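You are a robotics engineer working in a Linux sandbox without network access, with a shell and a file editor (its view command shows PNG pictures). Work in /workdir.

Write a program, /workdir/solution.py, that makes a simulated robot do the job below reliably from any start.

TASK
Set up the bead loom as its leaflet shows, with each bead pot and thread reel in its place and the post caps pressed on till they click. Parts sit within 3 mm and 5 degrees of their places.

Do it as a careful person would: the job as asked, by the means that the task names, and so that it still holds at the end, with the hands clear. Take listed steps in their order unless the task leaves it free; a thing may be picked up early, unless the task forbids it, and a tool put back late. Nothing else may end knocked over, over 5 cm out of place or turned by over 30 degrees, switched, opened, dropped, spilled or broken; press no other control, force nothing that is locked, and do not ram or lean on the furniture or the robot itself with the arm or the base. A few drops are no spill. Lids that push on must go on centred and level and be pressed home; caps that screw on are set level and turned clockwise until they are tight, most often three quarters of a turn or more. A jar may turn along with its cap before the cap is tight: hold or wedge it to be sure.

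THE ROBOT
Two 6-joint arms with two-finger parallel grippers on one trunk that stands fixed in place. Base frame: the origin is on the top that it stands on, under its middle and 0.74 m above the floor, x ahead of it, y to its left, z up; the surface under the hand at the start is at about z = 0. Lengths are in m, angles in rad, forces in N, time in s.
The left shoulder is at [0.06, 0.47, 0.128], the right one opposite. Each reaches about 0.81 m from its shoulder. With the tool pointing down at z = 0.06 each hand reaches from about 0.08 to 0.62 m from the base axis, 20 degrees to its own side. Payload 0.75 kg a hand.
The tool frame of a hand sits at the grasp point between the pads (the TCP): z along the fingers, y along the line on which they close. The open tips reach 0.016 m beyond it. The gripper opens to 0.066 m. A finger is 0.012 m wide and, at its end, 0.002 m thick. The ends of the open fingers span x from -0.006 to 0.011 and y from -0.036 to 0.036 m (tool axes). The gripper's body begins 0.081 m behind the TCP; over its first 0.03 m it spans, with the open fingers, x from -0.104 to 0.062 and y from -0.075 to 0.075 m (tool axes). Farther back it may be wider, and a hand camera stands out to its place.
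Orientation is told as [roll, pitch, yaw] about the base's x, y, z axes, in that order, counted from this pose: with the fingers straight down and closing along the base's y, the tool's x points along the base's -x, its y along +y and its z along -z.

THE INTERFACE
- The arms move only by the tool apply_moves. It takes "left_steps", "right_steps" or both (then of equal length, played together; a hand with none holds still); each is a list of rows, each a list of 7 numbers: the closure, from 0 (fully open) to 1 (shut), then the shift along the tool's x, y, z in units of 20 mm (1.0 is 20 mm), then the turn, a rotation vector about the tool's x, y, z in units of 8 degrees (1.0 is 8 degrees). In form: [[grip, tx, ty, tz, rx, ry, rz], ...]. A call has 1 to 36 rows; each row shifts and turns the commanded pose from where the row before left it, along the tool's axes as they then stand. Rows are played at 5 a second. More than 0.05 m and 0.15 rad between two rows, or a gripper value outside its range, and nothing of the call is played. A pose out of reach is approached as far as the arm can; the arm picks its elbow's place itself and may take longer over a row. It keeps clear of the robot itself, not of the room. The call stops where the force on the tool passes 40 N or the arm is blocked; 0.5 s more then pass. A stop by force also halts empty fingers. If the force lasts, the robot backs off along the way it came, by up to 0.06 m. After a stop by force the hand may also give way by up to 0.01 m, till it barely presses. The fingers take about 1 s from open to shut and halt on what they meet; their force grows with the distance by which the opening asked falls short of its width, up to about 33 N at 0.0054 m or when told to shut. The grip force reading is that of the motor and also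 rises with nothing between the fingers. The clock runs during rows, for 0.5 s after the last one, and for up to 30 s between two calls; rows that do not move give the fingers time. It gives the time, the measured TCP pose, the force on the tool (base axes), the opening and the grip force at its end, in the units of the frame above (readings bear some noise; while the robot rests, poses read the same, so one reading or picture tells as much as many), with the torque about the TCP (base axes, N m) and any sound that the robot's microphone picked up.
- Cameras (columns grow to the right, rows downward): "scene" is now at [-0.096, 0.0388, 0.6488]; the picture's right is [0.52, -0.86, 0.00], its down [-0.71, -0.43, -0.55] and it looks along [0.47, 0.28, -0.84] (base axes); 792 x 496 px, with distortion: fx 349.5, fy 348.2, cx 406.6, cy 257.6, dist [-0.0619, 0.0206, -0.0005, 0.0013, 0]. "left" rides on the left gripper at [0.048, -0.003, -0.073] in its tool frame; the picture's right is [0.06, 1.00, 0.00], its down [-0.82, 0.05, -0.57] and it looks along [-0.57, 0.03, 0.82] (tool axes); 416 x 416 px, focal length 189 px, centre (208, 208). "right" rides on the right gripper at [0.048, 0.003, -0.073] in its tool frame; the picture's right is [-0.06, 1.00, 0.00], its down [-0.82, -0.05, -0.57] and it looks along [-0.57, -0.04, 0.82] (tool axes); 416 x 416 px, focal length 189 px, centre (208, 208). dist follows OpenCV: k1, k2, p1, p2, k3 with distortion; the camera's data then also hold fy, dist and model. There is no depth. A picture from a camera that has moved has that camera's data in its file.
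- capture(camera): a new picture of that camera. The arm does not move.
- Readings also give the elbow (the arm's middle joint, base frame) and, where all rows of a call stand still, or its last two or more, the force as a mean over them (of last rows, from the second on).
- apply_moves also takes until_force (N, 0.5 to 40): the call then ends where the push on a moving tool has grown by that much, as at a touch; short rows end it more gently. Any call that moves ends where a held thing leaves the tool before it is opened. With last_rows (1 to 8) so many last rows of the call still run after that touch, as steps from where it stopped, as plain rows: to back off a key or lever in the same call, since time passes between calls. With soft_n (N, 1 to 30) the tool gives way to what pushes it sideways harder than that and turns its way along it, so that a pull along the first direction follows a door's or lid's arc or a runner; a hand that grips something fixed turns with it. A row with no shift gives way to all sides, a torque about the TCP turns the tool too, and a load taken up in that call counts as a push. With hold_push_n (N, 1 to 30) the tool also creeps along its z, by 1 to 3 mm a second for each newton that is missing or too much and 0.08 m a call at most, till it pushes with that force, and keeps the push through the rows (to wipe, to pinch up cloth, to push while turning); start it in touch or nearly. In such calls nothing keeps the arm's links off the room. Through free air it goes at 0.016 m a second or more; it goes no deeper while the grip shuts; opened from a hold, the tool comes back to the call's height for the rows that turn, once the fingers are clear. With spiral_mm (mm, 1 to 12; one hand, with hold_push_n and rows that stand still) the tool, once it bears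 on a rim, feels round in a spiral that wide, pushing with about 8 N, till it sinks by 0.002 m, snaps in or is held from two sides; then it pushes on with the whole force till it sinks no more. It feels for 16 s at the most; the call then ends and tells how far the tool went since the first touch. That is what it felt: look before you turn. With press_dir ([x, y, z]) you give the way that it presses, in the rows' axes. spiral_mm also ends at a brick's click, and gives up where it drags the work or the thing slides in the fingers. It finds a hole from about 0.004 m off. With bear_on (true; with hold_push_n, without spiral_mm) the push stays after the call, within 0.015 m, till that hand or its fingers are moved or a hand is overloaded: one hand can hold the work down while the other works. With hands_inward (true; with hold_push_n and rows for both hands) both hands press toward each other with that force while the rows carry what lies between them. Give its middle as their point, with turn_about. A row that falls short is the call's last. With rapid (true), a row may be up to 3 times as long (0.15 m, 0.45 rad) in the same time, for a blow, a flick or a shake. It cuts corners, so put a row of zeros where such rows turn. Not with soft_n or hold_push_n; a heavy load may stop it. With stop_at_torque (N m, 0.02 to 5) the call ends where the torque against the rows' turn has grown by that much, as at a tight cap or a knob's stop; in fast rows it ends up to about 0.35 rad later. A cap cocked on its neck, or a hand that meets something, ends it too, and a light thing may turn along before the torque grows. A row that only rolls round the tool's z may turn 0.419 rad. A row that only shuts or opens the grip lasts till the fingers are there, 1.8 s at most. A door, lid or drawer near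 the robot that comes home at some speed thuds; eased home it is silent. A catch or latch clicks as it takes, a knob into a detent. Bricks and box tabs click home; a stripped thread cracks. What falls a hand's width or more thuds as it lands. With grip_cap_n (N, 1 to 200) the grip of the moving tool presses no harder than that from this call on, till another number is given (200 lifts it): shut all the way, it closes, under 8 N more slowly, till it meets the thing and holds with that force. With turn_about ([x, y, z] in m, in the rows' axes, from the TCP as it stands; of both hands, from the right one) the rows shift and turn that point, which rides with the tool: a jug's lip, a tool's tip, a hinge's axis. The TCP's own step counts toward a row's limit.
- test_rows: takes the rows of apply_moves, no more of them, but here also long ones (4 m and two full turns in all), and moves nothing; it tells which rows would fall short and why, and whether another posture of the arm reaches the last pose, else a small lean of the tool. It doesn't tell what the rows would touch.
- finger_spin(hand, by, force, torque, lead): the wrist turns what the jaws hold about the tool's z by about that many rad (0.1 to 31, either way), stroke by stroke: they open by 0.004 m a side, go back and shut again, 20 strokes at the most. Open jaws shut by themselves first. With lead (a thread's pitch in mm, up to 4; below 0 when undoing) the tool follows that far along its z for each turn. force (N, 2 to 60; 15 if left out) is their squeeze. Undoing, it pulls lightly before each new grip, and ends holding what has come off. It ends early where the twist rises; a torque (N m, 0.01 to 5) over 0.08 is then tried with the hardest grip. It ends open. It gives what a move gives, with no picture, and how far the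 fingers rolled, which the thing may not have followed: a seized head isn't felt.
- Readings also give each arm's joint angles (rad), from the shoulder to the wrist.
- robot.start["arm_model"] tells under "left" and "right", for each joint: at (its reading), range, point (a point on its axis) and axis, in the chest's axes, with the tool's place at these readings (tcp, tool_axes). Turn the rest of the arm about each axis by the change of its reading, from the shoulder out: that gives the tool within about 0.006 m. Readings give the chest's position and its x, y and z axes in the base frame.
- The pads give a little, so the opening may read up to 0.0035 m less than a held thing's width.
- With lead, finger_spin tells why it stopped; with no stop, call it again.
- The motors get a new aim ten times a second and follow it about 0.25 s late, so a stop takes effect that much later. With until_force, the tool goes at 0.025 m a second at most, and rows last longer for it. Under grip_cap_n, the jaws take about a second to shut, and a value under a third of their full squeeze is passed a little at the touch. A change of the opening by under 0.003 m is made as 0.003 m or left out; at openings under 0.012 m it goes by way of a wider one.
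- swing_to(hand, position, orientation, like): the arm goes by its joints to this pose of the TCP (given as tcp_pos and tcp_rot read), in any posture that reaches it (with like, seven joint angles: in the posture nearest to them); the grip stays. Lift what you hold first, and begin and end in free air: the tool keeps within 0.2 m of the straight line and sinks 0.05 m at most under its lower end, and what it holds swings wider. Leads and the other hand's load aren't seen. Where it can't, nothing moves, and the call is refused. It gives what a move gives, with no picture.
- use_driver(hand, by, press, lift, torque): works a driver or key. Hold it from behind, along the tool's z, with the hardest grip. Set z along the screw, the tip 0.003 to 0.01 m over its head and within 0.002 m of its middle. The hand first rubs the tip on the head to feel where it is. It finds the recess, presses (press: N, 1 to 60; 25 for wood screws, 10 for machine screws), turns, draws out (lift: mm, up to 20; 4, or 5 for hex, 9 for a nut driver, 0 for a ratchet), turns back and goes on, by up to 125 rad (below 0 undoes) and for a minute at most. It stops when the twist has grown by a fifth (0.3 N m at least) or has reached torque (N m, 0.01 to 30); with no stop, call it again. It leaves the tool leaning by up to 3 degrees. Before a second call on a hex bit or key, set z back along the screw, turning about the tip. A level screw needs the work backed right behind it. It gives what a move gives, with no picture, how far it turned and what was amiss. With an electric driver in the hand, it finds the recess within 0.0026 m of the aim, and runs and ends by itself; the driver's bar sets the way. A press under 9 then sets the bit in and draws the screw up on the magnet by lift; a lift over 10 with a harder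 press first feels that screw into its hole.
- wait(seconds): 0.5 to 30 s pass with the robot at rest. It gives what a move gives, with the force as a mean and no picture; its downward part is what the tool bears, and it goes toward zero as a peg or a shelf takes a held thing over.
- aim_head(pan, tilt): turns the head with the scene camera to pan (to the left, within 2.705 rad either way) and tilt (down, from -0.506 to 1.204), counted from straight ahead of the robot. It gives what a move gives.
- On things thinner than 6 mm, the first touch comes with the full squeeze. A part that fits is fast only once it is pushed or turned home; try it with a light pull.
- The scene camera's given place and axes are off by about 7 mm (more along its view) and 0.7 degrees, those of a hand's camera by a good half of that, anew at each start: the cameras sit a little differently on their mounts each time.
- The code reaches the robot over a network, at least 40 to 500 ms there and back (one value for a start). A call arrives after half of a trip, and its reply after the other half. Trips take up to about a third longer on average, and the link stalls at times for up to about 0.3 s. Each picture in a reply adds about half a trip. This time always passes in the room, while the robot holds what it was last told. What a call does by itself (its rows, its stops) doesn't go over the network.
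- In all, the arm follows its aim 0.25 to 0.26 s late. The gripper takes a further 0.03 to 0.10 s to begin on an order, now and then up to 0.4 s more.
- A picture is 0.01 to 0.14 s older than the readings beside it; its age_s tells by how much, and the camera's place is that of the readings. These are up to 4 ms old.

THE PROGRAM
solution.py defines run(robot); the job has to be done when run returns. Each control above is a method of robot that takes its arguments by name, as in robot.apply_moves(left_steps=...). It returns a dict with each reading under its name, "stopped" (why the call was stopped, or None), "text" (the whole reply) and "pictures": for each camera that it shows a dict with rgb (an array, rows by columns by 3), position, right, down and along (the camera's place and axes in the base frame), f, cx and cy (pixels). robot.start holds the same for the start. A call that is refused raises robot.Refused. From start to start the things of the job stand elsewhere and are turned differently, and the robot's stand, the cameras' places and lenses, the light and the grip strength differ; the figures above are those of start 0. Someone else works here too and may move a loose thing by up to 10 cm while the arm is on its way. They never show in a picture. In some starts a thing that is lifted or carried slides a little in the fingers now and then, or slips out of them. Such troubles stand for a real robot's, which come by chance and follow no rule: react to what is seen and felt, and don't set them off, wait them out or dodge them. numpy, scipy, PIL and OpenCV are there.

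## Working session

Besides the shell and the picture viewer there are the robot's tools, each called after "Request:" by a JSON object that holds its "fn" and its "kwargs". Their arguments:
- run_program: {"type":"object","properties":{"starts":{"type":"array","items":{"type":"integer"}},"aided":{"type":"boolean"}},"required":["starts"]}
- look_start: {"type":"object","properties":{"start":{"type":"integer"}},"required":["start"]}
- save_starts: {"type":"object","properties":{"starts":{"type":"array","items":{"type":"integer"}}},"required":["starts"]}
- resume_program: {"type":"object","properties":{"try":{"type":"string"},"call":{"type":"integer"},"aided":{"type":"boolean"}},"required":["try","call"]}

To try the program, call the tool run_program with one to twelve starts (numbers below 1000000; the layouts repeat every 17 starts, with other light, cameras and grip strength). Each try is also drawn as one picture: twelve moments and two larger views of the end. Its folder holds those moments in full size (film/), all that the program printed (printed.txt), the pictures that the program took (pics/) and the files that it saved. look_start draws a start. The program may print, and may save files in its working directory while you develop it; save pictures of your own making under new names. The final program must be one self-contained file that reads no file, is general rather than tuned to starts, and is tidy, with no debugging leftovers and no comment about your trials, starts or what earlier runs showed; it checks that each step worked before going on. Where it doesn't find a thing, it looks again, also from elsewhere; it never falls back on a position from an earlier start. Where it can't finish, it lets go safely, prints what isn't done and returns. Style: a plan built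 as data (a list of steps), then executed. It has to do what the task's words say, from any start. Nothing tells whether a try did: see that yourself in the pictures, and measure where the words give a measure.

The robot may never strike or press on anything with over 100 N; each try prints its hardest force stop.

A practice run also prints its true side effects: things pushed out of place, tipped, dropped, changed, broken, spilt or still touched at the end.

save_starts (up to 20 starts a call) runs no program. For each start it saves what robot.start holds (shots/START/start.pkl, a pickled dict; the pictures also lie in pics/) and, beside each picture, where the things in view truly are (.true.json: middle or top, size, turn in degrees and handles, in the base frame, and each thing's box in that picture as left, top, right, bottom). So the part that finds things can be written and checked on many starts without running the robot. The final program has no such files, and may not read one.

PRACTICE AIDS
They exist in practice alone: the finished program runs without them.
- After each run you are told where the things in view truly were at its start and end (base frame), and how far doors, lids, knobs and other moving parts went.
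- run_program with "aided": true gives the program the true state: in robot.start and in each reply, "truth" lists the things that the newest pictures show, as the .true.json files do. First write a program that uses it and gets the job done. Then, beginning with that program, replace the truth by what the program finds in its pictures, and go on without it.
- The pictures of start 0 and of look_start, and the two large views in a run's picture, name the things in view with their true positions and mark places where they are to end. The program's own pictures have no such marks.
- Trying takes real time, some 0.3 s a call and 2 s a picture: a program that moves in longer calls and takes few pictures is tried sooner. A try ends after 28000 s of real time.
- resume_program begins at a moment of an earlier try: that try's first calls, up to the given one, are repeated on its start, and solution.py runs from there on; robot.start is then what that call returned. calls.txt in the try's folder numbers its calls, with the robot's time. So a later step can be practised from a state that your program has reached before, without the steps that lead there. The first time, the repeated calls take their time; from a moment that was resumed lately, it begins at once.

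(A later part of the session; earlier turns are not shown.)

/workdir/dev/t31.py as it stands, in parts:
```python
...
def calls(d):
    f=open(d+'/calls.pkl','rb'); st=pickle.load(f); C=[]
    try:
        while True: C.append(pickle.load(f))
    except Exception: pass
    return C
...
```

Request:
{"fn": "run_program", "kwargs": {"starts": [42,43,44,45,46,47,48,49], "aided": true}}

```text
start 42: the program ran to its end; ended at 1031 s after 532 calls; force stops 0; side effects: none; picture: runs/021_start42/film.png
truly, at the start (base frame, m): loom base middle [0.26, 0.123, 0.024], turned -91.0 degrees; slotted post middle [0.557, 0.397, 0.032], turned 88.0 degrees; slotted post middle [0.025, 0.197, 0.032], turned -170.0 degrees; slotted post middle [0.093, 0.321, 0.032], turned 108.0 degrees; slotted post middle [0.326, 0.34, 0.032], turned -32.0 degrees; warp roller middle [0.442, 0.201, 0.012], turned -4.0 degrees; warp comb middle [0.245, 0.492, 0.03], turned 42.0 degrees; warp roller middle [0.367, -0.01, 0.012], turned 0.0 degrees; warp comb middle [0.342, 0.497, 0.03], turned 138.0 degrees; red bead pot middle [0.18, -0.181, 0.014], turned -119.0 degrees; white bead pot middle [0.39, -0.165, 0.014], turned -160.0 degrees; blue bead pot middle [0.447, -0.018, 0.014], turned -171.0 degrees; black thread reel middle [0.13, -0.007, 0.019], turned 14.0 degrees; yellow thread reel middle [0.383, 0.364, 0.019], turned -100.0 degrees; post cap middle [0.478, -0.139, 0.008], turned -102.0 degrees; post cap middle [0.154, -0.095, 0.008], turned 43.0 degrees
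truly, at the end (base frame, m): loom base middle [0.259, 0.122, 0.024], turned -91.0 degrees; slotted post middle [0.309, 0.266, 0.051], turned 88.0 degrees; slotted post middle [0.302, -0.024, 0.051], turned -91.0 degrees; slotted post middle [0.21, -0.022, 0.051], turned -91.0 degrees; slotted post middle [0.217, 0.267, 0.051], turned -91.0 degrees; warp roller middle [0.264, 0.266, 0.061], turned 89.0 degrees; warp comb middle [0.257, 0.019, 0.049], turned 89.0 degrees; warp roller middle [0.257, -0.023, 0.061], turned 89.0 degrees; warp comb middle [0.262, 0.223, 0.049], turned 88.0 degrees; red bead pot middle [0.235, 0.178, 0.033], turned -156.0 degrees; white bead pot middle [0.233, 0.123, 0.033], turned 14.0 degrees; blue bead pot middle [0.232, 0.066, 0.033], turned 169.0 degrees; black thread reel middle [0.296, 0.156, 0.038], turned 120.0 degrees; yellow thread reel middle [0.294, 0.086, 0.038], turned -138.0 degrees; post cap middle [0.217, 0.267, 0.083], turned -91.0 degrees; post cap middle [0.21, -0.022, 0.083], turned 89.0 degrees
The loom is set up.

start 43: the program ran to its end; ended at 1415 s after 693 calls; force stops 0; side effects: none; picture: runs/021_start43/film.png
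truly, at the start (base frame, m): loom base middle [0.286, 0.142, 0.024], turned -92.0 degrees; slotted post middle [0.073, 0.16, 0.032], turned -41.0 degrees; slotted post middle [0.136, 0.061, 0.032], turned -28.0 degrees; slotted post middle [0.324, 0.417, 0.032], turned -147.0 degrees; slotted post middle [0.186, 0.434, 0.032], turned 89.0 degrees; warp roller middle [0.394, 0.229, 0.012], turned 5.0 degrees; warp comb middle [0.431, 0.37, 0.03], turned -152.0 degrees; warp roller middle [0.392, 0.025, 0.012], turned 3.0 degrees; warp comb middle [0.382, 0.508, 0.03], turned -148.0 degrees; red bead pot middle [0.34, -0.1, 0.014], turned -58.0 degrees; white bead pot middle [0.371, -0.176, 0.014], turned 100.0 degrees; blue bead pot middle [0.459, -0.1, 0.014], turned -5.0 degrees; black thread reel middle [0.451, 0.016, 0.019], turned -62.0 degrees; yellow thread reel middle [0.456, 0.152, 0.019], turned -20.0 degrees; post cap middle [0.159, 0.179, 0.008], turned 63.0 degrees; post cap middle [0.049, -0.092, 0.008], turned 168.0 degrees
truly, at the end (base frame, m): loom base middle [0.287, 0.143, 0.024], turned -92.0 degrees; slotted post middle [0.236, -0.001, 0.051], turned 89.0 degrees; slotted post middle [0.338, 0.286, 0.051], turned -92.0 degrees; slotted post middle [0.246, 0.289, 0.051], turned 89.0 degrees; slotted post middle [0.329, -0.004, 0.051], turned -92.0 degrees; warp roller middle [0.375, 0.226, 0.012], turned 1.0 degrees; warp comb middle [0.29, 0.244, 0.049], turned -92.0 degrees; warp roller middle [0.292, 0.288, 0.061], turned 89.0 degrees; warp comb middle [0.284, 0.041, 0.049], turned -92.0 degrees; red bead pot middle [0.262, 0.2, 0.033], turned -42.0 degrees; white bead pot middle [0.262, 0.144, 0.033], turned -83.0 degrees; blue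 bead pot middle [0.259, 0.088, 0.033], turned 47.0 degrees; black thread reel middle [0.324, 0.176, 0.038], turned -65.0 degrees; yellow thread reel middle [0.322, 0.106, 0.038], turned 14.0 degrees; post cap middle [0.246, 0.289, 0.083], turned 89.0 degrees; post cap middle [0.049, -0.092, 0.008], turned 168.0 degrees
Not done: roller at 145, 0 mm (the roller is not where it was)
Not done: cap at 145, -46 mm (it is not in its place)
Not done: cap at 145, 46 mm (it is not in its place)

start 44: the program ran to its end; ended at 967 s after 508 calls; force stops 0; side effects: none; picture: runs/021_start44/film.png
truly, at the start (base frame, m): loom base middle [0.267, 0.113, 0.024], turned -90.0 degrees; slotted post middle [0.305, 0.389, 0.032], turned -150.0 degrees; slotted post middle [0.096, 0.303, 0.032], turned -122.0 degrees; slotted post middle [0.407, 0.376, 0.032], turned 120.0 degrees; slotted post middle [0.225, 0.367, 0.032], turned -3.0 degrees; warp roller middle [0.409, 0.243, 0.012], turned 32.0 degrees; warp comb middle [0.294, 0.501, 0.03], turned 91.0 degrees; warp roller middle [0.389, 0.081, 0.012], turned -2.0 degrees; warp comb middle [0.468, 0.489, 0.03], turned 68.0 degrees; red bead pot middle [0.486, -0.173, 0.014], turned -139.0 degrees; white bead pot middle [0.278, -0.126, 0.014], turned -28.0 degrees; blue bead pot middle [0.071, -0.12, 0.014], turned -165.0 degrees; black thread reel middle [0.422, -0.099, 0.019], turned -76.0 degrees; yellow thread reel middle [0.141, 0.169, 0.019], turned -153.0 degrees; post cap middle [0.455, 0.056, 0.008], turned 1.0 degrees; post cap middle [0.219, -0.204, 0.008], turned -149.0 degrees
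truly, at the end (base frame, m): loom base middle [0.264, 0.119, 0.024], turned -89.0 degrees; slotted post middle [0.308, 0.264, 0.051], turned 91.0 degrees; slotted post middle [0.312, -0.025, 0.051], turned -89.0 degrees; slotted post middle [0.216, 0.263, 0.051], turned 91.0 degrees; slotted post middle [0.22, -0.026, 0.051], turned -89.0 degrees; warp roller middle [0.263, 0.264, 0.061], turned 91.0 degrees; warp comb middle [0.263, 0.221, 0.049], turned 91.0 degrees; warp roller middle [0.266, -0.026, 0.061], turned -89.0 degrees; warp comb middle [0.265, 0.017, 0.049], turned 91.0 degrees; red bead pot middle [0.238, 0.174, 0.033], turned -156.0 degrees; white bead pot middle [0.239, 0.118, 0.033], turned 27.0 degrees; blue bead pot middle [0.239, 0.063, 0.033], turned 142.0 degrees; black thread reel middle [0.3, 0.154, 0.038], turned -134.0 degrees; yellow thread reel middle [0.3, 0.084, 0.038], turned 136.0 degrees; post cap middle [0.216, 0.263, 0.083], turned 91.0 degrees; post cap middle [0.312, -0.025, 0.083], turned 90.0 degrees
The loom is set up.

start 45: the program ran to its end; ended at 1112 s after 562 calls; force stops 0; side effects: none; picture: runs/021_start45/film.png
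truly, at the start (base frame, m): loom base middle [0.278, 0.084, 0.024], turned -86.0 degrees; slotted post middle [0.249, 0.463, 0.032], turned 111.0 degrees; slotted post middle [0.38, 0.335, 0.032], turned 120.0 degrees; slotted post middle [0.457, 0.305, 0.032], turned 52.0 degrees; slotted post middle [0.282, 0.391, 0.032], turned -152.0 degrees; warp roller middle [0.387, 0.221, 0.012], turned 0.0 degrees; warp comb middle [0.058, 0.28, 0.03], turned -130.0 degrees; warp roller middle [0.385, -0.015, 0.012], turned 0.0 degrees; warp comb middle [0.407, 0.394, 0.03], turned 83.0 degrees; red bead pot middle [0.16, -0.019, 0.014], turned -73.0 degrees; white bead pot middle [0.46, -0.102, 0.014], turned -30.0 degrees; blue bead pot middle [0.155, -0.215, 0.014], turned 73.0 degrees; black thread reel middle [0.451, 0.075, 0.019], turned 0.0 degrees; yellow thread reel middle [0.397, 0.109, 0.019], turned 168.0 degrees; post cap middle [0.343, -0.175, 0.008], turned 145.0 degrees; post cap middle [0.11, -0.124, 0.008], turned 11.0 degrees
truly, at the end (base frame, m): loom base middle [0.278, 0.087, 0.024], turned -85.0 degrees; slotted post middle [0.311, 0.235, 0.051], turned 95.0 degrees; slotted post middle [0.219, 0.227, 0.051], turned 95.0 degrees; slotted post middle [0.245, -0.062, 0.051], turned -84.0 degrees; slotted post middle [0.337, -0.053, 0.051], turned -85.0 degrees; warp roller middle [0.265, 0.231, 0.061], turned 95.0 degrees; warp comb middle [0.287, -0.015, 0.049], turned -85.0 degrees; warp roller middle [0.291, -0.058, 0.061], turned 96.0 degrees; warp comb middle [0.269, 0.188, 0.049], turned 95.0 degrees; red bead pot middle [0.247, 0.139, 0.033], turned -140.0 degrees; white bead pot middle [0.252, 0.084, 0.033], turned 11.0 degrees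; blue bead pot middle [0.257, 0.029, 0.033], turned 114.0 degrees; black thread reel middle [0.31, 0.124, 0.038], turned -14.0 degrees; yellow thread reel middle [0.316, 0.055, 0.038], turned 173.0 degrees; post cap middle [0.245, -0.062, 0.083], turned 96.0 degrees; post cap middle [0.337, -0.053, 0.083], turned -85.0 degrees
The loom is set up.

start 46: the program ran to its end; ended at 812 s after 506 calls; force stops 0; side effects: none; picture: runs/021_start46/film.png
truly, at the start (base frame, m): loom base middle [0.27, 0.13, 0.024], turned -90.0 degrees; slotted post middle [0.308, 0.424, 0.032], turned 71.0 degrees; slotted post middle [0.147, 0.344, 0.032], turned 86.0 degrees; slotted post middle [0.351, 0.364, 0.032], turned -133.0 degrees; slotted post middle [0.366, 0.53, 0.032], turned -6.0 degrees; warp roller middle [0.44, 0.171, 0.012], turned 3.0 degrees; warp comb middle [0.213, 0.484, 0.03], turned 30.0 degrees; warp roller middle [0.411, -0.001, 0.012], turned -4.0 degrees; warp comb middle [0.42, 0.418, 0.03], turned 95.0 degrees; red bead pot middle [0.49, -0.207, 0.014], turned -108.0 degrees; white bead pot middle [0.098, -0.02, 0.014], turned 93.0 degrees; blue bead pot middle [0.26, -0.129, 0.014], turned -69.0 degrees; black thread reel middle [0.412, 0.293, 0.019], turned 112.0 degrees; yellow thread reel middle [0.414, 0.361, 0.019], turned 89.0 degrees; post cap middle [0.138, -0.094, 0.008], turned -70.0 degrees; post cap middle [0.148, 0.116, 0.008], turned -3.0 degrees
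truly, at the end (base frame, m): loom base middle [0.27, 0.13, 0.024], turned -90.0 degrees; slotted post middle [0.224, -0.015, 0.051], turned -90.0 degrees; slotted post middle [0.316, -0.015, 0.051], turned -90.0 degrees; slotted post middle [0.316, 0.275, 0.051], turned 90.0 degrees; slotted post middle [0.224, 0.275, 0.051], turned -90.0 degrees; warp roller middle [0.271, 0.275, 0.061], turned 90.0 degrees; warp comb middle [0.271, 0.028, 0.049], turned 90.0 degrees; warp roller middle [0.271, -0.015, 0.061], turned 90.0 degrees; warp comb middle [0.27, 0.232, 0.049], turned 90.0 degrees; red bead pot middle [0.244, 0.186, 0.033], turned 36.0 degrees; white bead pot middle [0.244, 0.13, 0.033], turned 39.0 degrees; blue bead pot middle [0.244, 0.075, 0.033], turned -16.0 degrees; black thread reel middle [0.306, 0.165, 0.038], turned 94.0 degrees; yellow thread reel middle [0.306, 0.095, 0.038], turned 89.0 degrees; post cap middle [0.225, -0.015, 0.084], turned -90.0 degrees; post cap middle [0.224, 0.275, 0.083], turned 90.0 degrees
The loom is set up.

start 47: the program ran to its end; ended at 906 s after 502 calls; force stops 0; side effects: none; picture: runs/021_start47/film.png
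truly, at the start (base frame, m): loom base middle [0.279, 0.159, 0.024], turned -92.0 degrees; slotted post middle [0.476, 0.369, 0.032], turned 20.0 degrees; slotted post middle [0.026, 0.276, 0.032], turned -141.0 degrees; slotted post middle [0.06, 0.199, 0.032], turned -99.0 degrees; slotted post middle [0.314, 0.465, 0.032], turned 94.0 degrees; warp roller middle [0.425, 0.226, 0.012], turned -4.0 degrees; warp comb middle [0.252, 0.546, 0.03], turned -83.0 degrees; warp roller middle [0.385, 0.035, 0.012], turned 0.0 degrees; warp comb middle [0.434, 0.461, 0.03], turned -159.0 degrees; red bead pot middle [0.061, -0.111, 0.014], turned 28.0 degrees; white bead pot middle [0.263, -0.145, 0.014], turned 72.0 degrees; blue bead pot middle [0.344, -0.111, 0.014], turned 123.0 degrees; black thread reel middle [0.195, -0.048, 0.019], turned 27.0 degrees; yellow thread reel middle [0.43, 0.037, 0.019], turned 78.0 degrees; post cap middle [0.205, -0.108, 0.008], turned 4.0 degrees; post cap middle [0.416, -0.154, 0.008], turned -51.0 degrees
truly, at the end (base frame, m): loom base middle [0.28, 0.159, 0.024], turned -92.0 degrees; slotted post middle [0.331, 0.302, 0.051], turned 88.0 degrees; slotted post middle [0.321, 0.013, 0.051], turned -92.0 degrees; slotted post middle [0.229, 0.016, 0.051], turned -92.0 degrees; slotted post middle [0.24, 0.306, 0.051], turned 88.0 degrees; warp roller middle [0.286, 0.304, 0.061], turned 88.0 degrees; warp comb middle [0.276, 0.057, 0.049], turned -92.0 degrees; warp roller middle [0.274, 0.015, 0.061], turned -92.0 degrees; warp comb middle [0.284, 0.261, 0.049], turned -92.0 degrees; red bead pot middle [0.256, 0.216, 0.033], turned -30.0 degrees; white bead pot middle [0.254, 0.16, 0.033], turned 89.0 degrees; blue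 bead pot middle [0.252, 0.105, 0.033], turned 174.0 degrees; black thread reel middle [0.317, 0.193, 0.038], turned -47.0 degrees; yellow thread reel middle [0.315, 0.123, 0.038], turned 58.0 degrees; post cap middle [0.229, 0.016, 0.083], turned 88.0 degrees; post cap middle [0.331, 0.302, 0.083], turned 88.0 degrees
The loom is set up.

start 48: the program ran to its end; ended at 1650 s after 753 calls; force stops 1, the hardest at 40 N; side effects: none; picture: runs/021_start48/film.png
truly, at the start (base frame, m): loom base middle [0.29, 0.151, 0.024], turned -90.0 degrees; slotted post middle [0.178, 0.137, 0.032], turned 65.0 degrees; slotted post middle [0.329, 0.413, 0.032], turned 152.0 degrees; slotted post middle [0.148, 0.343, 0.032], turned -154.0 degrees; slotted post middle [0.442, 0.197, 0.032], turned -174.0 degrees; warp roller middle [0.389, 0.239, 0.012], turned -2.0 degrees; warp comb middle [0.042, 0.236, 0.03], turned 66.0 degrees; warp roller middle [0.401, -0.02, 0.012], turned -176.0 degrees; warp comb middle [0.397, 0.491, 0.03], turned 135.0 degrees; red bead pot middle [0.066, 0.093, 0.014], turned 115.0 degrees; white bead pot middle [0.409, -0.141, 0.014], turned -156.0 degrees; blue bead pot middle [0.323, -0.178, 0.014], turned 22.0 degrees; black thread reel middle [0.456, -0.031, 0.019], turned -170.0 degrees; yellow thread reel middle [0.44, 0.267, 0.019], turned 66.0 degrees; post cap middle [0.133, 0.067, 0.008], turned -94.0 degrees; post cap middle [0.234, -0.112, 0.008], turned -55.0 degrees
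truly, at the end (base frame, m): loom base middle [0.289, 0.144, 0.024], turned -90.0 degrees; slotted post middle [0.243, 0.0, 0.051], turned -90.0 degrees; slotted post middle [0.243, 0.289, 0.051], turned 90.0 degrees; slotted post middle [0.335, -0.001, 0.051], turned -90.0 degrees; slotted post middle [0.335, 0.289, 0.051], turned 90.0 degrees; warp roller middle [0.29, 0.289, 0.061], turned 90.0 degrees; warp comb middle [0.289, 0.042, 0.049], turned 89.0 degrees; warp roller middle [0.29, -0.001, 0.061], turned -90.0 degrees; warp comb middle [0.289, 0.246, 0.049], turned 90.0 degrees; red bead pot middle [0.264, 0.2, 0.033], turned 24.0 degrees; white bead pot middle [0.264, 0.145, 0.033], turned -12.0 degrees; blue bead pot middle [0.263, 0.089, 0.033], turned -141.0 degrees; black thread reel middle [0.325, 0.179, 0.038], turned 118.0 degrees; yellow thread reel middle [0.325, 0.109, 0.038], turned 49.0 degrees; post cap middle [0.243, 0.289, 0.083], turned 90.0 degrees; post cap middle [0.243, 0.0, 0.083], turned -89.0 degrees
The loom is set up.

start 49: the program ran to its end; ended at 992 s after 556 calls; force stops 0; side effects: none; picture: runs/021_start49/film.png
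truly, at the start (base frame, m): loom base middle [0.27, 0.13, 0.024], turned -90.0 degrees; slotted post middle [0.47, 0.376, 0.032], turned -115.0 degrees; slotted post middle [0.07, 0.318, 0.032], turned 47.0 degrees; slotted post middle [0.134, 0.185, 0.032], turned 67.0 degrees; slotted post middle [0.127, 0.302, 0.032], turned 50.0 degrees; warp roller middle [0.448, 0.176, 0.012], turned -7.0 degrees; warp comb middle [0.368, 0.459, 0.03], turned 117.0 degrees; warp roller middle [0.367, -0.02, 0.012], turned 2.0 degrees; warp comb middle [0.248, 0.527, 0.03], turned -35.0 degrees; red bead pot middle [0.361, -0.157, 0.014], turned -81.0 degrees; white bead pot middle [0.471, -0.199, 0.014], turned -155.0 degrees; blue bead pot middle [0.43, -0.117, 0.014], turned 162.0 degrees; black thread reel middle [0.132, 0.008, 0.019], turned 56.0 degrees; yellow thread reel middle [0.425, 0.296, 0.019], turned 95.0 degrees; post cap middle [0.462, -0.033, 0.008], turned -97.0 degrees; post cap middle [0.239, -0.213, 0.008], turned -36.0 degrees
truly, at the end (base frame, m): loom base middle [0.272, 0.132, 0.024], turned -88.0 degrees; slotted post middle [0.222, 0.275, 0.051], turned 92.0 degrees; slotted post middle [0.323, -0.011, 0.051], turned 92.0 degrees; slotted post middle [0.314, 0.278, 0.051], turned -88.0 degrees; slotted post middle [0.231, -0.014, 0.051], turned 92.0 degrees; warp roller middle [0.268, 0.277, 0.061], turned 92.0 degrees; warp comb middle [0.269, 0.234, 0.049], turned 92.0 degrees; warp roller middle [0.277, -0.013, 0.061], turned 92.0 degrees; warp comb middle [0.275, 0.03, 0.049], turned -88.0 degrees; red bead pot middle [0.245, 0.187, 0.033], turned 28.0 degrees; white bead pot middle [0.247, 0.131, 0.033], turned -9.0 degrees; blue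 bead pot middle [0.248, 0.075, 0.033], turned -142.0 degrees; black thread reel middle [0.307, 0.168, 0.038], turned 166.0 degrees; yellow thread reel middle [0.309, 0.098, 0.038], turned 61.0 degrees; post cap middle [0.222, 0.275, 0.083], turned -88.0 degrees; post cap middle [0.323, -0.011, 0.083], turned 92.0 degrees
The loom is set up.
```

```bash
cd /workdir; grep -h -c SETBACK runs/021_start*/log.txt; grep -E "SETBACK|!!" runs/021_start*/log.txt | cut -c10-200; echo; grep -n -A12 "== roller" runs/021_start43/log.txt | cut -c1-220 | sed -n 1,70p
```

```text
1
14
0
0
0
0
6
4
start42/log.txt: 128 c57 SETBACK the loom is not where it was
start42/log.txt: 788 c402 !! apply_moves  {'heard': 'snap'}
start42/log.txt: 888 c455 !! apply_moves  {'heard': 'snap'}
start42/log.txt: 947 c487 !! apply_moves  {'heard': 'snap'}
start42/log.txt:1007 c520 !! apply_moves  {'heard': 'snap'}
start43/log.txt: 154 c68 !! apply_moves stopped in row 6 (right hand): it sank and bears again, or is held from two sides; the commanded pose is now t {}
start43/log.txt: 472 c246 SETBACK the post is not where it was
start43/log.txt: 674 c351 !! apply_moves stopped in row 6 (left hand): the held thing left the tool; the commanded pose is now the measured one {}
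start43/log.txt: 674 c351 SETBACK the left arm stopped: stopped in row 6 (left hand): the held thing left the tool; the commanded pose is now the measured one
start43/log.txt: 754 c391 SETBACK the left hand has come down on something
start43/log.txt: 799 c411 SETBACK no roller is in sight
start43/log.txt: 845 c432 SETBACK no roller is in sight
start43/log.txt: 891 c453 SETBACK no roller is in sight
start43/log.txt: 937 c474 SETBACK no roller is in sight
start43/log.txt: 984 c495 SETBACK no roller is in sight
start43/log.txt:1040 c525 !! apply_moves  {'heard': 'snap'}
start43/log.txt:1165 c582 !! apply_moves  {'heard': 'snap'}
start43/log.txt:1204 c604 SETBACK no roller is in sight
start43/log.txt:1254 c625 SETBACK no roller is in sight
start43/log.txt:1302 c646 SETBACK no roller is in sight
start43/log.txt:1350 c667 SETBACK no roller is in sight
start43/log.txt:1369 c675 SETBACK the roller is not where it was
start43/log.txt:1390 c683 SETBACK the roller is not where it was
start44/log.txt: 137 c67 !! apply_moves stopped in row 6 (right hand): it sank and bears again, or is held from two sides; the commanded pose is now t {}
start44/log.txt: 221 c116 !! apply_moves stopped in row 6 (right hand): it sank and bears again, or is held from two sides; the commanded pose is now t {}
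start44/log.txt: 602 c312 !! apply_moves stopped in row 6 (left hand): it sank and bears again, or is held from two sides; the commanded pose is now th {}
start44/log.txt: 651 c338 !! apply_moves stopped in row 6 (left hand): it sank and bears again, or is held from two sides; the commanded pose is now th {}
start44/log.txt: 769 c398 !! apply_moves  {'heard': 'snap'}
start44/log.txt: 825 c429 !! apply_moves  {'heard': 'snap'}
start44/log.txt: 882 c463 !! apply_moves  {'heard': 'snap'}
start44/log.txt: 942 c496 !! apply_moves  {'heard': 'snap'}
start45/log.txt: 138 c68 !! apply_moves stopped in row 6 (right hand): it sank and bears again, or is held from two sides; the commanded pose is now t {}
start45/log.txt: 304 c166 !! apply_moves stopped in row 6 (left hand): it sank and bears again, or is held from two sides; the commanded pose is now th {}
start45/log.txt: 765 c381 !! apply_moves stopped in row 6 (right hand): it sank and bears again, or is held from two sides; the commanded pose is now t {}
start45/log.txt: 786 c393 !! apply_moves stopped in row 6 (right hand): it sank and bears again, or is held from two sides; the commanded pose is now t {}
start45/log.txt: 857 c430 !! apply_moves  {'heard': 'snap'}
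start45/log.txt: 970 c483 !! apply_moves  {'heard': 'snap'}
start45/log.txt:1029 c517 !! apply_moves  {'heard': 'snap'}
start45/log.txt:1085 c548 !! apply_moves  {'heard': 'snap'}
start46/log.txt:  92 c43 !! apply_moves stopped in row 6 (right hand): it sank and bears again, or is held from two sides; the commanded pose is now t {}
start46/log.txt: 278 c176 !! apply_moves stopped in row 6 (left hand): it sank and bears again, or is held from two sides; the commanded pose is now th {}
start46/log.txt: 317 c201 !! apply_moves stopped in row 6 (left hand): it sank and bears again, or is held from two sides; the commanded pose is now th {}
start46/log.txt: 619 c383 !! apply_moves  {'heard': 'snap'}
start46/log.txt: 708 c438 !! apply_moves  {'heard': 'snap'}
start46/log.txt: 748 c464 !! apply_moves  {'heard': 'snap'}
start46/log.txt: 792 c494 !! apply_moves  {'heard': 'snap'}
start47/log.txt: 153 c69 !! apply_moves stopped in row 6 (left hand): it sank and bears again, or is held from two sides; the commanded pose is now th {}
start47/log.txt: 199 c95 !! apply_moves stopped in row 6 (right hand): it sank and bears again, or is held from two sides; the commanded pose is now t {}
start47/log.txt: 687 c390 !! apply_moves  {'heard': 'snap'}
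start47/log.txt: 747 c421 !! apply_moves  {'heard': 'snap'}
start47/log.txt: 813 c455 !! apply_moves  {'heard': 'snap'}
start47/log.txt: 886 c491 !! apply_moves  {'heard': 'snap'}
start48/log.txt:  10 c4 !! apply_moves stopped in row 22 (right hand): the force on the tool passed its limit at 40 N (the readings are from after th {}
start48/log.txt:  10 c4 SETBACK the right arm stopped: stopped in row 22 (right hand): the force on the tool passed its limit at 40 N (the readings are from after the stop); the commanded pos
start48/log.txt: 720 c389 !! apply_moves stopped in row 6 (left hand): it sank and bears again, or is held from two sides; the commanded pose is now th {}
start48/log.txt: 846 c453 !! apply_moves  {'heard': 'snap'}
start48/log.txt: 869 c459 SETBACK the cap is not where it was
start48/log.txt: 896 c464 SETBACK the cap is not where it was
start48/log.txt: 925 c469 SETBACK the cap is not where it was
start48/log.txt: 953 c474 SETBACK the cap is not where it was
start48/log.txt: 978 c486 SETBACK the cap is not where it was
start48/log.txt:1443 c639 !! apply_moves  {'heard': 'snap'}
start48/log.txt:1500 c673 !! apply_moves  {'heard': 'snap'}
start48/log.txt:1631 c742 !! apply_moves  {'heard': 'snap'}
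start49/log.txt:  61 c27 SETBACK the red pot is not where it was
start49/log.txt:  80 c35 SETBACK the red pot is not where it was
start49/log.txt: 100 c43 SETBACK the red pot is not where it was
start49/log.txt: 196 c93 !! apply_moves stopped in row 6 (right hand): it sank and bears again, or is held from two sides; the commanded pose is now t {}
start49/log.txt: 232 c118 !! apply_moves stopped in row 6 (right hand): it sank and bears again, or is held from two sides; the commanded pose is now t {}
start49/log.txt: 356 c193 !! apply_moves stopped in row 6 (left hand): it sank and bears again, or is held from two sides; the commanded pose is now th {}
start49/log.txt: 536 c292 !! apply_moves stopped in row 6 (left hand): it sank and bears again, or is held from two sides; the commanded pose is now th {}
start49/log.txt: 558 c298 SETBACK the post is not where it was
start49/log.txt: 612 c323 !! apply_moves stopped in row 6 (left hand): it sank and bears again, or is held from two sides; the commanded pose is now th {}
start49/log.txt: 781 c425 !! apply_moves  {'heard': 'snap'}
start49/log.txt: 879 c480 !! apply_moves  {'heard': 'snap'}
start49/log.txt: 926 c512 !! apply_moves  {'heard': 'snap'}
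start49/log.txt: 972 c544 !! apply_moves  {'heard': 'snap'}

302: 655 c340 == roller at -145, 0 mm   final left from [394.1 229.7 11.5] axis x spot 0 lean 0 roll 0.00 cost 0.4 0.5 0.0 cpu 41
303- 659 c342 085_spot merit 0.84 support 0.92 moved [-0.5 -0.7 -1.2 | 0.0 0.0 -0.1] roller err [-0.4 -0.0 -1.7] -0.1
304- 663 c345 086_spot merit 0.61 support 0.73 moved [-0.1 -0.3 -0.4 | 0.0 0.0 0.3] roller err [-0.5 -0.3 -2.1] 0.2
305- 665 c346   creep [0.0 1.3 -0.5 | 0.1 0.1 -0.1] bias [0.0 0.0 0.0 | 0.0 0.0 0.0]
306- 667 c347   creep [0.2 0.9 1.0 | 0.1 -0.1 0.0] bias [-0.0 -1.0 0.4 | -0.1 -0.1 0.1]
307- 668 c348   creep [0.4 0.1 0.2 | 0.0 -0.0 0.1] bias [-0.1 -1.7 -0.4 | -0.1 -0.0 0.1]
308- 670 c349   creep [1.0 -0.0 1.7 | -0.1 -0.1 0.1] bias [-0.5 -1.8 -0.5 | -0.2 0.0 -0.0]
309- 672 c350 gripped width 19.6 off [0.2 -0.2 -0.7 | 0.1 -0.0 0.1]
310- 674 c351 !! apply_moves stopped in row 6 (left hand): the held thing left the tool; the commanded pose is now the measured one {}
311- 674 c351 SETBACK the left arm stopped: stopped in row 6 (left hand): the held thing left the tool; the commanded pose is now the measured one
312- 682 c356 087_survey missing [] leaflets 2 merits cap:0.91 cap:0.86 roller:0.85 roller:0.71 cpu 43
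313- 682 c356     loom err [-0.0 0.3 0.0] -0.0; cap err [15.2 -71.6 0.0] -82.8; cap err [116.8 37.8 0.0] 74.3; cap err [-1.4 1.0 0.0] 0.4
314: 682 c356 == roller at -145, 0 mm   final left from [392.3 25.7 11.5] axis x spot 0 lean -12 roll 0.00 cost 0.7 0.5 0.0 cpu 44
315- 689 c358 088_spot merit 0.79 support 0.93 moved [-1.4 -0.3 -0.7 | 0.0 0.0 0.1] roller err [-1.1 0.4 -1.2] -0.2
316- 693 c361 089_spot merit 0.62 support 0.80 moved [0.1 0.4 0.3 | 0.0 0.0 -0.1] roller err [-1.0 0.7 -0.9] -0.3
317- 696 c362   creep [0.8 2.6 -0.4 | 0.5 0.2 0.2] bias [0.0 0.0 0.0 | 0.0 0.0 0.0]
318- 698 c363   creep [0.5 0.3 -0.2 | 0.0 -0.1 0.1] bias [-0.6 -2.1 0.4 | -0.4 -0.1 -0.1]
319- 699 c364   creep [1.3 1.0 0.7 | -0.1 -0.1 0.2] bias [-1.0 -2.4 0.5 | -0.4 -0.1 -0.2]
320- 701 c365   creep [-0.9 1.1 -1.1 | 0.4 0.3 -0.1] bias [-2.0 -3.2 -0.1 | -0.3 -0.0 -0.4]
321- 702 c366 gripped width 19.9 off [-1.0 -0.4 -1.5 | 0.2 -0.0 -0.2]
322- 705 c367 -- put final cost 0.5
323- 709 c369 held first 0.62 best 0.63 change [0.9 -0.0 1.8 | -0.0 -0.0 -0.2]
324- 709 c369 090_loom seen True [np.float64(0.76)] roller err [2.1 0.8 -0.7] 0.0; loom err [0.0 0.4 0.0] -0.0
325- 713 c371   creep [-1.5 0.8 0.3 | 0.1 0.2 -0.3] bias [0.0 0.0 0.0 | 0.0 0.0 0.0]
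326- 715 c372   creep [-0.5 0.1 0.3 | 0.2 0.5 0.1] bias [1.2 -0.6 -0.3 | -0.1 -0.1 0.3]
--
337: 727 c380 == roller at 145, 0 mm   final left from [375.5 226.7 11.5] axis x spot 1 lean -12 roll 0.00 cost 4.9 2.8 0.0 cpu 47
338- 734 c382 094_spot merit 0.52 support 0.58 moved [-1.2 0.0 -0.9 | 0.0 0.0 -0.6] roller err [-0.7 0.7 -1.4] -1.1
339: 736 c383 == roller at 145, 0 mm   final left from [374.3 226.7 10.6] axis x spot 1 lean 0 roll 0.00 cost 38.7 2.2 0.0 cpu 47
340- 744 c385 095_spot merit 0.55 support 0.62 moved [-0.1 0.6 -1.1 | 0.0 0.0 0.8] roller err [-0.8 1.4 -2.4] -0.3
341- 748 c388 096_spot merit 0.49 support 0.61 moved [-0.5 0.6 -1.1 | 0.0 0.0 -0.4] roller err [-1.3 2.0 -3.6] -0.7
342- 751 c389   creep [1.6 1.3 1.0 | 0.2 -0.1 0.2] bias [0.0 0.0 0.0 | 0.0 0.0 0.0]
343- 753 c390   creep [2.0 0.8 1.9 | -0.0 -0.2 -0.2] bias [-1.3 -1.0 -0.8 | -0.2 0.0 -0.1]
344- 754 c391   creep [4.6 0.9 7.3 | -0.4 -0.9 0.1] bias [-2.9 -1.7 -2.3 | -0.2 0.2 0.0]
345- 754 c391 SETBACK the left hand has come down on something
346- 762 c394 097_survey missing ['roller'] leaflets 2 merits cap:0.92 cap:0.92 cap:0.91 cap:0.87 cpu 49
347- 762 c394     loom err [0.2 0.7 0.0] -0.1; cap err [116.8 38.1 0.0] 72.9; cap err [15.2 -71.3 0.0] -82.8; cap err [-1.4 1.3 0.0] 0.7
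348- 766 c396 098_survey missing ['roller'] leaflets 2 merits cap:0.92 cap:0.92 cap:0.91 cap:0.87 cpu 50
349- 766 c396     loom err [1.0 1.1 0.0] 0.1; cap err [116.8 38.1 0.0] 72.9; cap err [15.2 -71.3 0.0] -82.8; cap err [-1.4 1.3 0.0] 0.7
350- 770 c398 099_survey missing ['roller'] leaflets 2 merits cap:0.92 cap:0.92 cap:0.91 cap:0.87 cpu 51
351- 770 c398     loom err [1.1 1.1 0.0] 0.1; cap err [116.8 38.1 0.0] 72.9; cap err [15.2 -71.3 0.0] -82.8; cap err [-1.4 1.3 0.0] 0.7
--
595:1364 c673 == roller at 145, 0 mm   final left from [335.9 317.4 11.5] axis x spot 1 lean 0 roll 0.00 cost 77.2 2.2 0.0 cpu 136
596-1369 c675 206_spot merit 0.03 support 0.17 moved [-16.3 3.0 -0.1 | 0.0 0.0 -1.7] roller err [27.6 32.4 -49.6] -2.6
597-1369 c675 SETBACK the roller is not where it was
598-1376 c679 207_survey missing ['roller'] leaflets 2 merits cap:0.93 cap:0.90 cpu 138
599-1376 c679     loom err [1.2 1.0 0.0] 0.1; cap err [18.1 -71.6 0.0] -82.7; cap err [0.9 0.9 0.0] 0.6
600-1380 c681 208_survey missing [] leaflets 2 merits cap:0.93 cap:0.90 roller:0.78 cpu 139
601-1380 c681     loom err [1.3 1.0 0.0] 0.1; cap err [18.1 -71.6 0.0] -82.7; cap err [0.9 0.9 0.0] 0.6; roller err [44.1 29.5 -49.5] -0.9
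602:1380 c681 == roller at 145, 0 mm   final left from [336.1 317.5 11.5] axis x spot 1 lean 0 roll 0.00 cost 78.1 2.2 0.0 cpu 140
603-1390 c683 209_spot merit 0.03 support 0.16 moved [-14.2 2.6 0.0 | 0.0 0.0 -1.5] roller err [29.8 32.0 -49.5] -2.4
604-1390 c683 SETBACK the roller is not where it was
605-1401 c687 210_loom seen True [np.float64(0.74)] loom err [1.3 1.0 0.0] 0.1
606-1401 c687 211_check comb at -102, 0 mm support 0.79 off [0.0 -0.1 -0.3 | -0.2 0.0 -0.1] comb err [1.6 1.8 -0.3] -0.0
607-1401 c687 212_check roller at -145, 0 mm support 0.85 off [0.9 0.2 0.1 | -0.0 0.2 0.4] roller err [2.0 1.1 -1.2] -0.5
608-1401 c687 213_check cap at -145, -46 mm support 0.80 off [0.4 -0.1 0.1 | 0.0 0.1 0.2] cap err [1.4 1.4 0.1] -0.7
609-1401 c687 214_check cap at -145, 46 mm support 0.76 off [-0.1 0.2 -0.1 | -0.1 -0.1 0.1] cap err [92.9 -1.4 -0.1] -0.8
610-1405 c689 215_loom seen True [np.float64(0.82)] loom err [1.3 1.0 0.0] 0.1
611-1405 c689 216_check red pot at -56, -26 mm support 0.95 off [-0.6 0.1 0.2 | -0.2 -0.3 -0.0] red pot err [1.5 1.0 0.2] 0.0
612-1405 c689 217_check white pot at 0, -26 mm support 0.79 off [0.3 0.2 -0.0 | -0.1 0.1 -0.0] white pot err [0.6 1.1 -0.0] 0.0
613-1405 c689 218_check blue pot at 56, -26 mm support 0.82 off [0.0 0.4 -0.1 | -0.2 -0.0 0.0] blue pot err [1.4 1.3 -0.1] 0.0
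614-1405 c689 219_check black reel at -35, 36 mm support 0.91 off [-0.2 -0.1 -0.1 | -0.0 -0.2 0.0] black reel err [1.1 1.7 -0.1] 0.0
```

```bash
cd /workdir && head -12 runs/021_start48/log.txt | cut -c1-260; echo ...; awk '$2>="c453" && length($2)==4' runs/021_start48/log.txt | grep -vE "creep|loom err .*; cap|held" | cut -c1-200 | sed -n 1,75p; python3 - <<'E'
import pickle
f=open('/workdir/runs/021_start48/calls.pkl','rb'); s=pickle.load(f)
print({k:s[k] for k in s if 'tcp' in k or 'elbow' in k})
for i in range(6):
    n,k,r,a=pickle.load(f); print(n,[ (x,len(v)) for x,v in k.items() if 'steps' in x], r.get('right_tcp_pos'),r.get('right_tcp_rot'),r.get('right_contact_force'),r.get('left_tcp_pos'),r.get('stopped'))
E
```

```text
  10 c4 !! apply_moves stopped in row 22 (right hand): the force on the tool passed its limit at 40 N (the readings are from after th {}
  10 c4 SETBACK the right arm stopped: stopped in row 22 (right hand): the force on the tool passed its limit at 40 N (the readings are from after the stop); the commanded pose is now the measured one
  18 c9 wall 0.650
  18 c9 001_survey missing [] leaflets 2 merits comb:0.68 reel:0.65 reel:0.63 comb:0.57 cpu 6
  18 c9     loom err [11.4 2.6 0.0] 0.4; white pot err [14.8 2.8 0.0] 0.0; cap err [11.2 2.2 0.0] -0.3; cap err [95.4 6.3 0.0] -60.2
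  26 c12 wall 0.650
  26 c12 002_survey missing [] leaflets 2 merits post:0.67 reel:0.65 reel:0.60 comb:0.60 cpu 10
  26 c12     loom err [11.4 2.7 0.0] 0.4; white pot err [14.7 3.2 0.0] 0.0; cap err [11.3 2.5 0.0] -0.6; cap err [95.3 6.5 0.0] -60.4
  33 c14 003_loom seen True [np.float64(0.89)] loom err [11.0 -1.8 0.0] 0.3
  37 c16 004_loom seen True [np.float64(0.82)] loom err [3.8 -4.2 0.0] 0.6
  43 c18 005_loom seen True [np.float64(0.97)] loom err [3.3 -3.2 0.0] 0.5
  52 c21 006_loom seen True [np.float64(0.84)] loom err [4.1 -2.6 0.0] 0.6
...
 846 c453 !! apply_moves  {'heard': 'snap'}
 846 c453 pressed 16 [1.7 -0.2 0.8 | -0.3 -0.3 0.2] [-3.0, 0.9, 10.4] ['snap'] cap [0.245, 0.289, 0.083] yaw 90 z [0.075, 0.092]
 848 c455 == cap at -145, 46 mm   RELAY to [440.0 25.0 8.0] right from [117.6 -113.4 8.0] axis x spot 0 lean -36 roll 0.00 cost 1.8 1.6 4.1 cpu 60
 869 c459 108_spot merit 0.32 support 0.74 moved [-2.0 2.2 0.2 | 0.0 0.0 1.0] cap err [-118.3 0.8 0.2] -67.0
 869 c459 SETBACK the cap is not where it was
 876 c462 109_survey missing [] leaflets 2 merits cap:0.89 cap:0.87 cap:0.89 cpu 60
 876 c462 == cap at -145, 46 mm   RELAY to [440.0 25.0 8.0] right from [117.2 -112.1 8.0] axis x spot 0 lean -36 roll 0.00 cost 3.7 1.6 4.1 cpu 72
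 896 c464 110_spot merit 0.31 support 0.74 moved [-1.1 0.7 0.1 | 0.0 0.0 0.6] cap err [-117.9 0.6 0.1] -67.3
 896 c464 SETBACK the cap is not where it was
 904 c467 111_survey missing [] leaflets 2 merits cap:0.89 cap:0.87 cap:0.89 cpu 73
 904 c467 == cap at -145, 46 mm   RELAY to [440.0 25.0 8.0] right from [117.3 -112.1 8.0] axis x spot 0 lean -36 roll 0.00 cost 5.7 1.6 4.1 cpu 86
 925 c469 112_spot merit 0.32 support 0.75 moved [-1.3 0.6 0.2 | 0.0 0.0 0.9] cap err [-118.1 0.6 0.2] -67.2
 925 c469 SETBACK the cap is not where it was
 932 c472 113_survey missing [] leaflets 2 merits cap:0.88 cap:0.87 cap:0.88 cpu 87
 932 c472 == cap at -145, 46 mm   RELAY to [440.0 25.0 8.0] right from [117.0 -112.5 8.0] axis x spot 0 lean -36 roll 0.00 cost 7.7 1.6 4.1 cpu 100
 953 c474 114_spot merit 0.32 support 0.75 moved [-1.0 1.3 0.2 | 0.0 0.0 -0.1] cap err [-118.0 0.8 0.2] -67.8
 953 c474 SETBACK the cap is not where it was
 961 c477 115_survey missing ['cap'] leaflets 2 merits cap:0.87 cap:0.87 cpu 101
 964 c479 116_survey missing ['cap'] leaflets 2 merits cap:0.87 cap:0.87 cpu 101
 967 c481 117_survey missing [] leaflets 2 merits cap:0.87 cap:0.87 cap:0.83 cpu 102
 967 c481 == cap at -145, 46 mm   final left from [295.1 329.2 8.0] axis x spot 0 lean 12 roll 0.00 cost 0.9 0.5 0.0 cpu 102
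 972 c483 118_spot merit 0.71 support 0.93 moved [-90.8 -53.5 -0.1 | 0.0 0.0 -85.1] cap err [-38.7 -13.4 -75.1] 5.9
 973 c484 == cap at -145, 46 mm   final left from [204.3 275.6 7.9] axis x spot 0 lean -12 roll 0.00 cost 2.4 0.6 0.0 cpu 103
 978 c486 119_spot merit 0.07 support 0.34 moved [-1.9 11.7 -0.1 | 0.0 0.0 -5.0] cap err [-40.6 -1.7 -75.2] 0.9
 978 c486 SETBACK the cap is not where it was
 985 c490 120_survey missing ['cap'] leaflets 2 merits cap:0.88 cap:0.87 cpu 103
 988 c492 121_survey missing ['cap'] leaflets 2 merits cap:0.88 cap:0.87 cpu 104
 990 c494 122_survey missing ['cap'] leaflets 2 merits cap:0.88 cap:0.87 cpu 104
 990 c494 == cap at -145, 46 mm   RELAY to [190.0 -50.0 8.0] right from [320.8 -108.6 8.0] axis x spot 0 lean 0 roll 0.00 cost 0.1 1.1 185.9 cpu 116
1007 c496 123_spot merit 0.84 support 0.90 moved [-0.5 1.2 2.0 | 0.0 0.0 0.5] cap err [86.3 4.5 2.0] -59.4
1011 c499 124_spot merit 0.87 support 0.92 moved [-0.6 1.1 0.7 | 0.0 0.0 -0.2] cap err [85.7 5.7 2.7] -59.7
1017 c503 gripped width 33.3 off [-0.5 -0.2 -2.0 | -0.2 0.2 0.1]
1019 c504 -- put RELAY at [190.0 -50.0 8.0] cost 1.1
1037 c511 stood [0.0 -0.4 1.2 | 0.1 -0.0 0.0]
1041 c513 == cap at -145, 46 mm   RELAY to [440.0 50.0 8.0] right from [190.1 -50.4 8.0] axis y spot 0 lean -36 roll 0.00 cost 1.6 3.1 5.2 cpu 136
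1060 c516 126_spot merit 0.43 support 0.85 moved [-74.5 -61.7 0.2 | 0.0 0.0 -62.4] cap err [-118.4 -0.1 0.2] -67.4
1062 c517 == cap at -145, 46 mm   RELAY to [440.0 0.0 8.0] right from [115.6 -112.1 8.2] axis x spot 0 lean -24 roll 0.00 cost 117.7 0.7 4.1 cpu 144
1072 c519 127_spot merit 0.54 support 0.92 moved [0.7 0.4 0.5 | 0.0 0.0 -0.4] cap err [-117.7 0.3 0.7] -67.8
1073 c520 == cap at -145, 46 mm   RELAY to [440.0 0.0 8.0] right from [116.3 -111.7 8.7] axis x spot 0 lean -24 roll 0.00 cost 143.1 0.7 4.1 cpu 154
1084 c522 128_spot merit 0.58 support 0.95 moved [0.6 -0.5 0.3 | 0.0 0.0 -0.3] cap err [-117.1 -0.1 1.0] -68.1
1087 c525 129_spot merit 0.64 support 0.99 moved [73.0 61.1 -0.4 | -0.0 -0.0 -116.9] cap err [-44.1 60.9 0.6] -5.0
1090 c526 == cap at -145, 46 mm   RELAY to [440.0 50.0 8.0] right from [189.9 -51.1 8.6] axis y spot 0 lean -36 roll 0.00 cost 1.5 3.1 5.2 cpu 169
1106 c528 130_spot merit 0.46 support 0.86 moved [-74.6 -60.9 -0.6 | 0.0 0.0 -62.3] cap err [-118.7 0.0 0.0] -67.3
1108 c529 == cap at -145, 46 mm   RELAY to [440.0 0.0 8.0] right from [115.3 -112.0 8.0] axis x spot 0 lean -24 roll 0.00 cost 118.4 0.7 4.1 cpu 179
1119 c531 131_spot merit 0.53 support 0.92 moved [1.1 0.3 0.6 | 0.0 0.0 -0.4] cap err [-117.7 0.3 0.6] -67.7
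1121 c532 == cap at -145, 46 mm   RELAY to [440.0 0.0 8.0] right from [116.3 -111.7 8.6] axis x spot 0 lean -24 roll 0.00 cost 143.0 0.7 4.1 cpu 189
1131 c534 132_spot merit 0.61 support 0.96 moved [0.3 -0.3 0.3 | 0.0 0.0 -0.2] cap err [-117.3 0.0 0.9] -67.9
1135 c537 133_spot merit 0.62 support 0.99 moved [73.0 60.7 -0.4 | 0.0 0.0 62.9] cap err [-44.3 60.7 0.5] -5.0
1137 c538 == cap at -145, 46 mm   RELAY to [440.0 50.0 8.0] right from [189.7 -51.3 8.5] axis y spot 0 lean -36 roll 0.00 cost 1.5 3.1 5.2 cpu 205
1153 c540 134_spot merit 0.43 support 0.85 moved [-74.3 -60.6 -0.3 | 0.0 0.0 117.9] cap err [-118.6 0.1 0.2] -67.1
1155 c541 == cap at -145, 46 mm   RELAY to [440.0 0.0 8.0] right from [115.4 -111.9 8.2] axis x spot 0 lean -36 roll 0.00 cost 117.4 1.3 4.1 cpu 214
1166 c543 135_spot merit 0.36 support 0.82 moved [-0.1 0.4 0.1 | 0.0 0.0 179.8] cap err [-118.7 0.5 0.3] -67.3
1170 c546 136_spot merit 0.54 support 0.99 moved [73.9 60.2 0.2 | 0.0 0.0 62.0] cap err [-44.8 60.7 0.5] -5.3
1172 c547 == cap at -145, 46 mm   RELAY to [440.0 50.0 8.0] right from [189.2 -51.3 8.5] axis y spot 0 lean -36 roll 0.00 cost 1.6 3.1 5.2 cpu 229
1187 c549 137_spot merit 0.46 support 0.86 moved [-73.7 -60.9 -0.5 | 0.0 0.0 117.9] cap err [-118.5 -0.2 0.1] -67.4
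1189 c550 == cap at -145, 46 mm   RELAY to [440.0 0.0 8.0] right from [115.5 -112.2 8.1] axis x spot 0 lean -24 roll 0.00 cost 118.2 0.7 4.1 cpu 237
1199 c552 138_spot merit 0.52 support 0.90 moved [0.8 0.3 0.5 | 0.0 0.0 -0.4] cap err [-117.7 0.1 0.5] -67.8
1202 c555 139_spot merit 0.60 support 1.00 moved [73.4 60.9 0.0 | -0.0 -0.0 -117.3] cap err [-44.3 61.0 0.6] -5.1
1205 c556 == cap at -145, 46 mm   RELAY to [440.0 50.0 8.0] right from [189.7 -51.0 8.6] axis y spot 0 lean -36 roll 0.00 cost 1.5 3.1 5.2 cpu 251
1219 c558 140_spot merit 0.46 support 0.86 moved [-74.0 -61.2 -0.5 | 0.0 0.0 -62.4] cap err [-118.3 -0.2 0.1] -67.5
1221 c559 == cap at -145, 46 mm   RELAY to [440.0 0.0 8.0] right from [115.7 -112.2 8.1] axis x spot 0 lean -24 roll 0.00 cost 117.2 0.7 4.1 cpu 260
1231 c561 141_spot merit 0.54 support 0.91 moved [0.8 0.2 0.7 | 0.0 0.0 -0.1] cap err [-117.5 0.0 0.7] -67.6
1235 c564 142_spot merit 0.61 support 0.99 moved [73.0 61.0 -0.2 | 0.0 0.0 62.6] cap err [-44.4 61.0 0.5] -5.0
1237 c565 == cap at -145, 46 mm   RELAY to [440.0 50.0 8.0] right from [189.6 -51.0 8.5] axis y spot 0 lean -36 roll 0.00 cost 1.5 3.1 5.2 cpu 274
1252 c567 143_spot merit 0.47 support 0.85 moved [-73.9 -61.0 -0.4 | 0.0 0.0 117.2] cap err [-118.3 -0.0 0.1] -67.8
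1254 c568 == cap at -145, 46 mm   RELAY to [440.0 0.0 8.0] right from [115.7 -112.0 8.1] axis x spot 0 lean -24 roll 0.00 cost 116.2 0.7 4.1 cpu 283
1264 c570 144_spot merit 0.54 support 0.92 moved [0.9 0.1 0.5 | 0.0 0.0 0.1] cap err [-117.5 0.1 0.6] -67.7
1267 c573 145_spot merit 0.59 support 0.99 moved [73.1 60.7 -0.2 | -0.0 -0.0 -117.3] cap err [-44.3 60.9 0.4] -5.0
1270 c574 == cap at -145, 46 mm   RELAY to [440.0 50.0 8.0] right from [189.7 -51.1 8.4] axis y spot 0 lean -36 roll 0.00 cost 1.6 3.1 5.2 cpu 297
1285 c576 146_spot merit 0.46 support 0.86 moved [-73.9 -60.7 -0.2 | 0.0 0.0 117.2] cap err [-118.2 0.2 0.1] -67.8
1286 c577 == cap at -145, 46 mm   RELAY to [440.0 0.0 8.0] right from [115.8 -111.8 8.1] axis x spot 0 lean -24 roll 0.00 cost 115.3 0.7 4.1 cpu 305
1296 c579 147_spot merit 0.51 support 0.90 moved [0.5 0.1 0.2 | 0.0 0.0 0.1] cap err [-117.7 0.2 0.4] -67.6
1299 c582 148_spot merit 0.62 support 1.00 moved [73.4 60.6 0.0 | -0.0 -0.0 -117.5] cap err [-44.3 60.8 0.4] -5.1
1302 c583 == cap at -145, 46 mm   RELAY to [440.0 50.0 8.0] right from [189.7 -51.2 8.4] axis y spot 0 lean -36 roll 0.00 cost 1.6 3.1 5.2 cpu 319
1316 c585 149_spot merit 0.47 support 0.86 moved [-73.4 -60.9 -0.2 | 0.0 0.0 117.4] cap err [-117.6 -0.1 0.2] -67.7
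{'left_tcp_pos': [0.2895, 0.3022, 0.3473], 'left_tcp_rot': [0.003, 0.007, 0.002], 'left_elbow': [0.067, 0.4649, 0.434], 'right_tcp_pos': [0.2897, 0.0102, 0.2082], 'right_tcp_rot': [-0.023, 0.01, 0.003], 'right_elbow': [0.178, -0.224, 0.2669]}
swing_to [] [0.2901, 0.0105, 0.2051] [-0.028, 0.014, 0.003] [0.1, -0.9, -1.6] [0.2899, 0.3023, 0.3471] None
apply_moves [('left_steps', 9)] [0.2901, 0.0104, 0.2049] [-0.03, 0.014, 0.003] [-0.9, -1.1, -0.7] [0.269, 0.4694, 0.2708] None
swing_to [] [0.2907, 0.0109, 0.204] [-0.028, 0.01, 0.002] [2.1, 2.0, 4.3] [0.2685, 0.4696, 0.2704] None
apply_moves [('right_steps', 22)] [0.3855, -0.0695, 0.2223] [-0.054, 0.043, -0.005] [4.1, 5.2, 2.7] [0.2681, 0.4696, 0.2699] stopped in row 22 (right hand): the force on the tool passed its limit at 40 N (the readings are from after the stop); the commanded pose is now the measured one
apply_moves [('right_steps', 1)] [0.3842, -0.0704, 0.2181] [-0.068, 0.056, -0.004] [2.6, 2.5, -4.2] [0.2681, 0.4697, 0.2699] None
swing_to [] [0.3853, -0.07, 0.2019] [-0.099, 0.08, -0.007] [0.8, 0.4, -0.9] [0.2681, 0.4697, 0.2699] None
```

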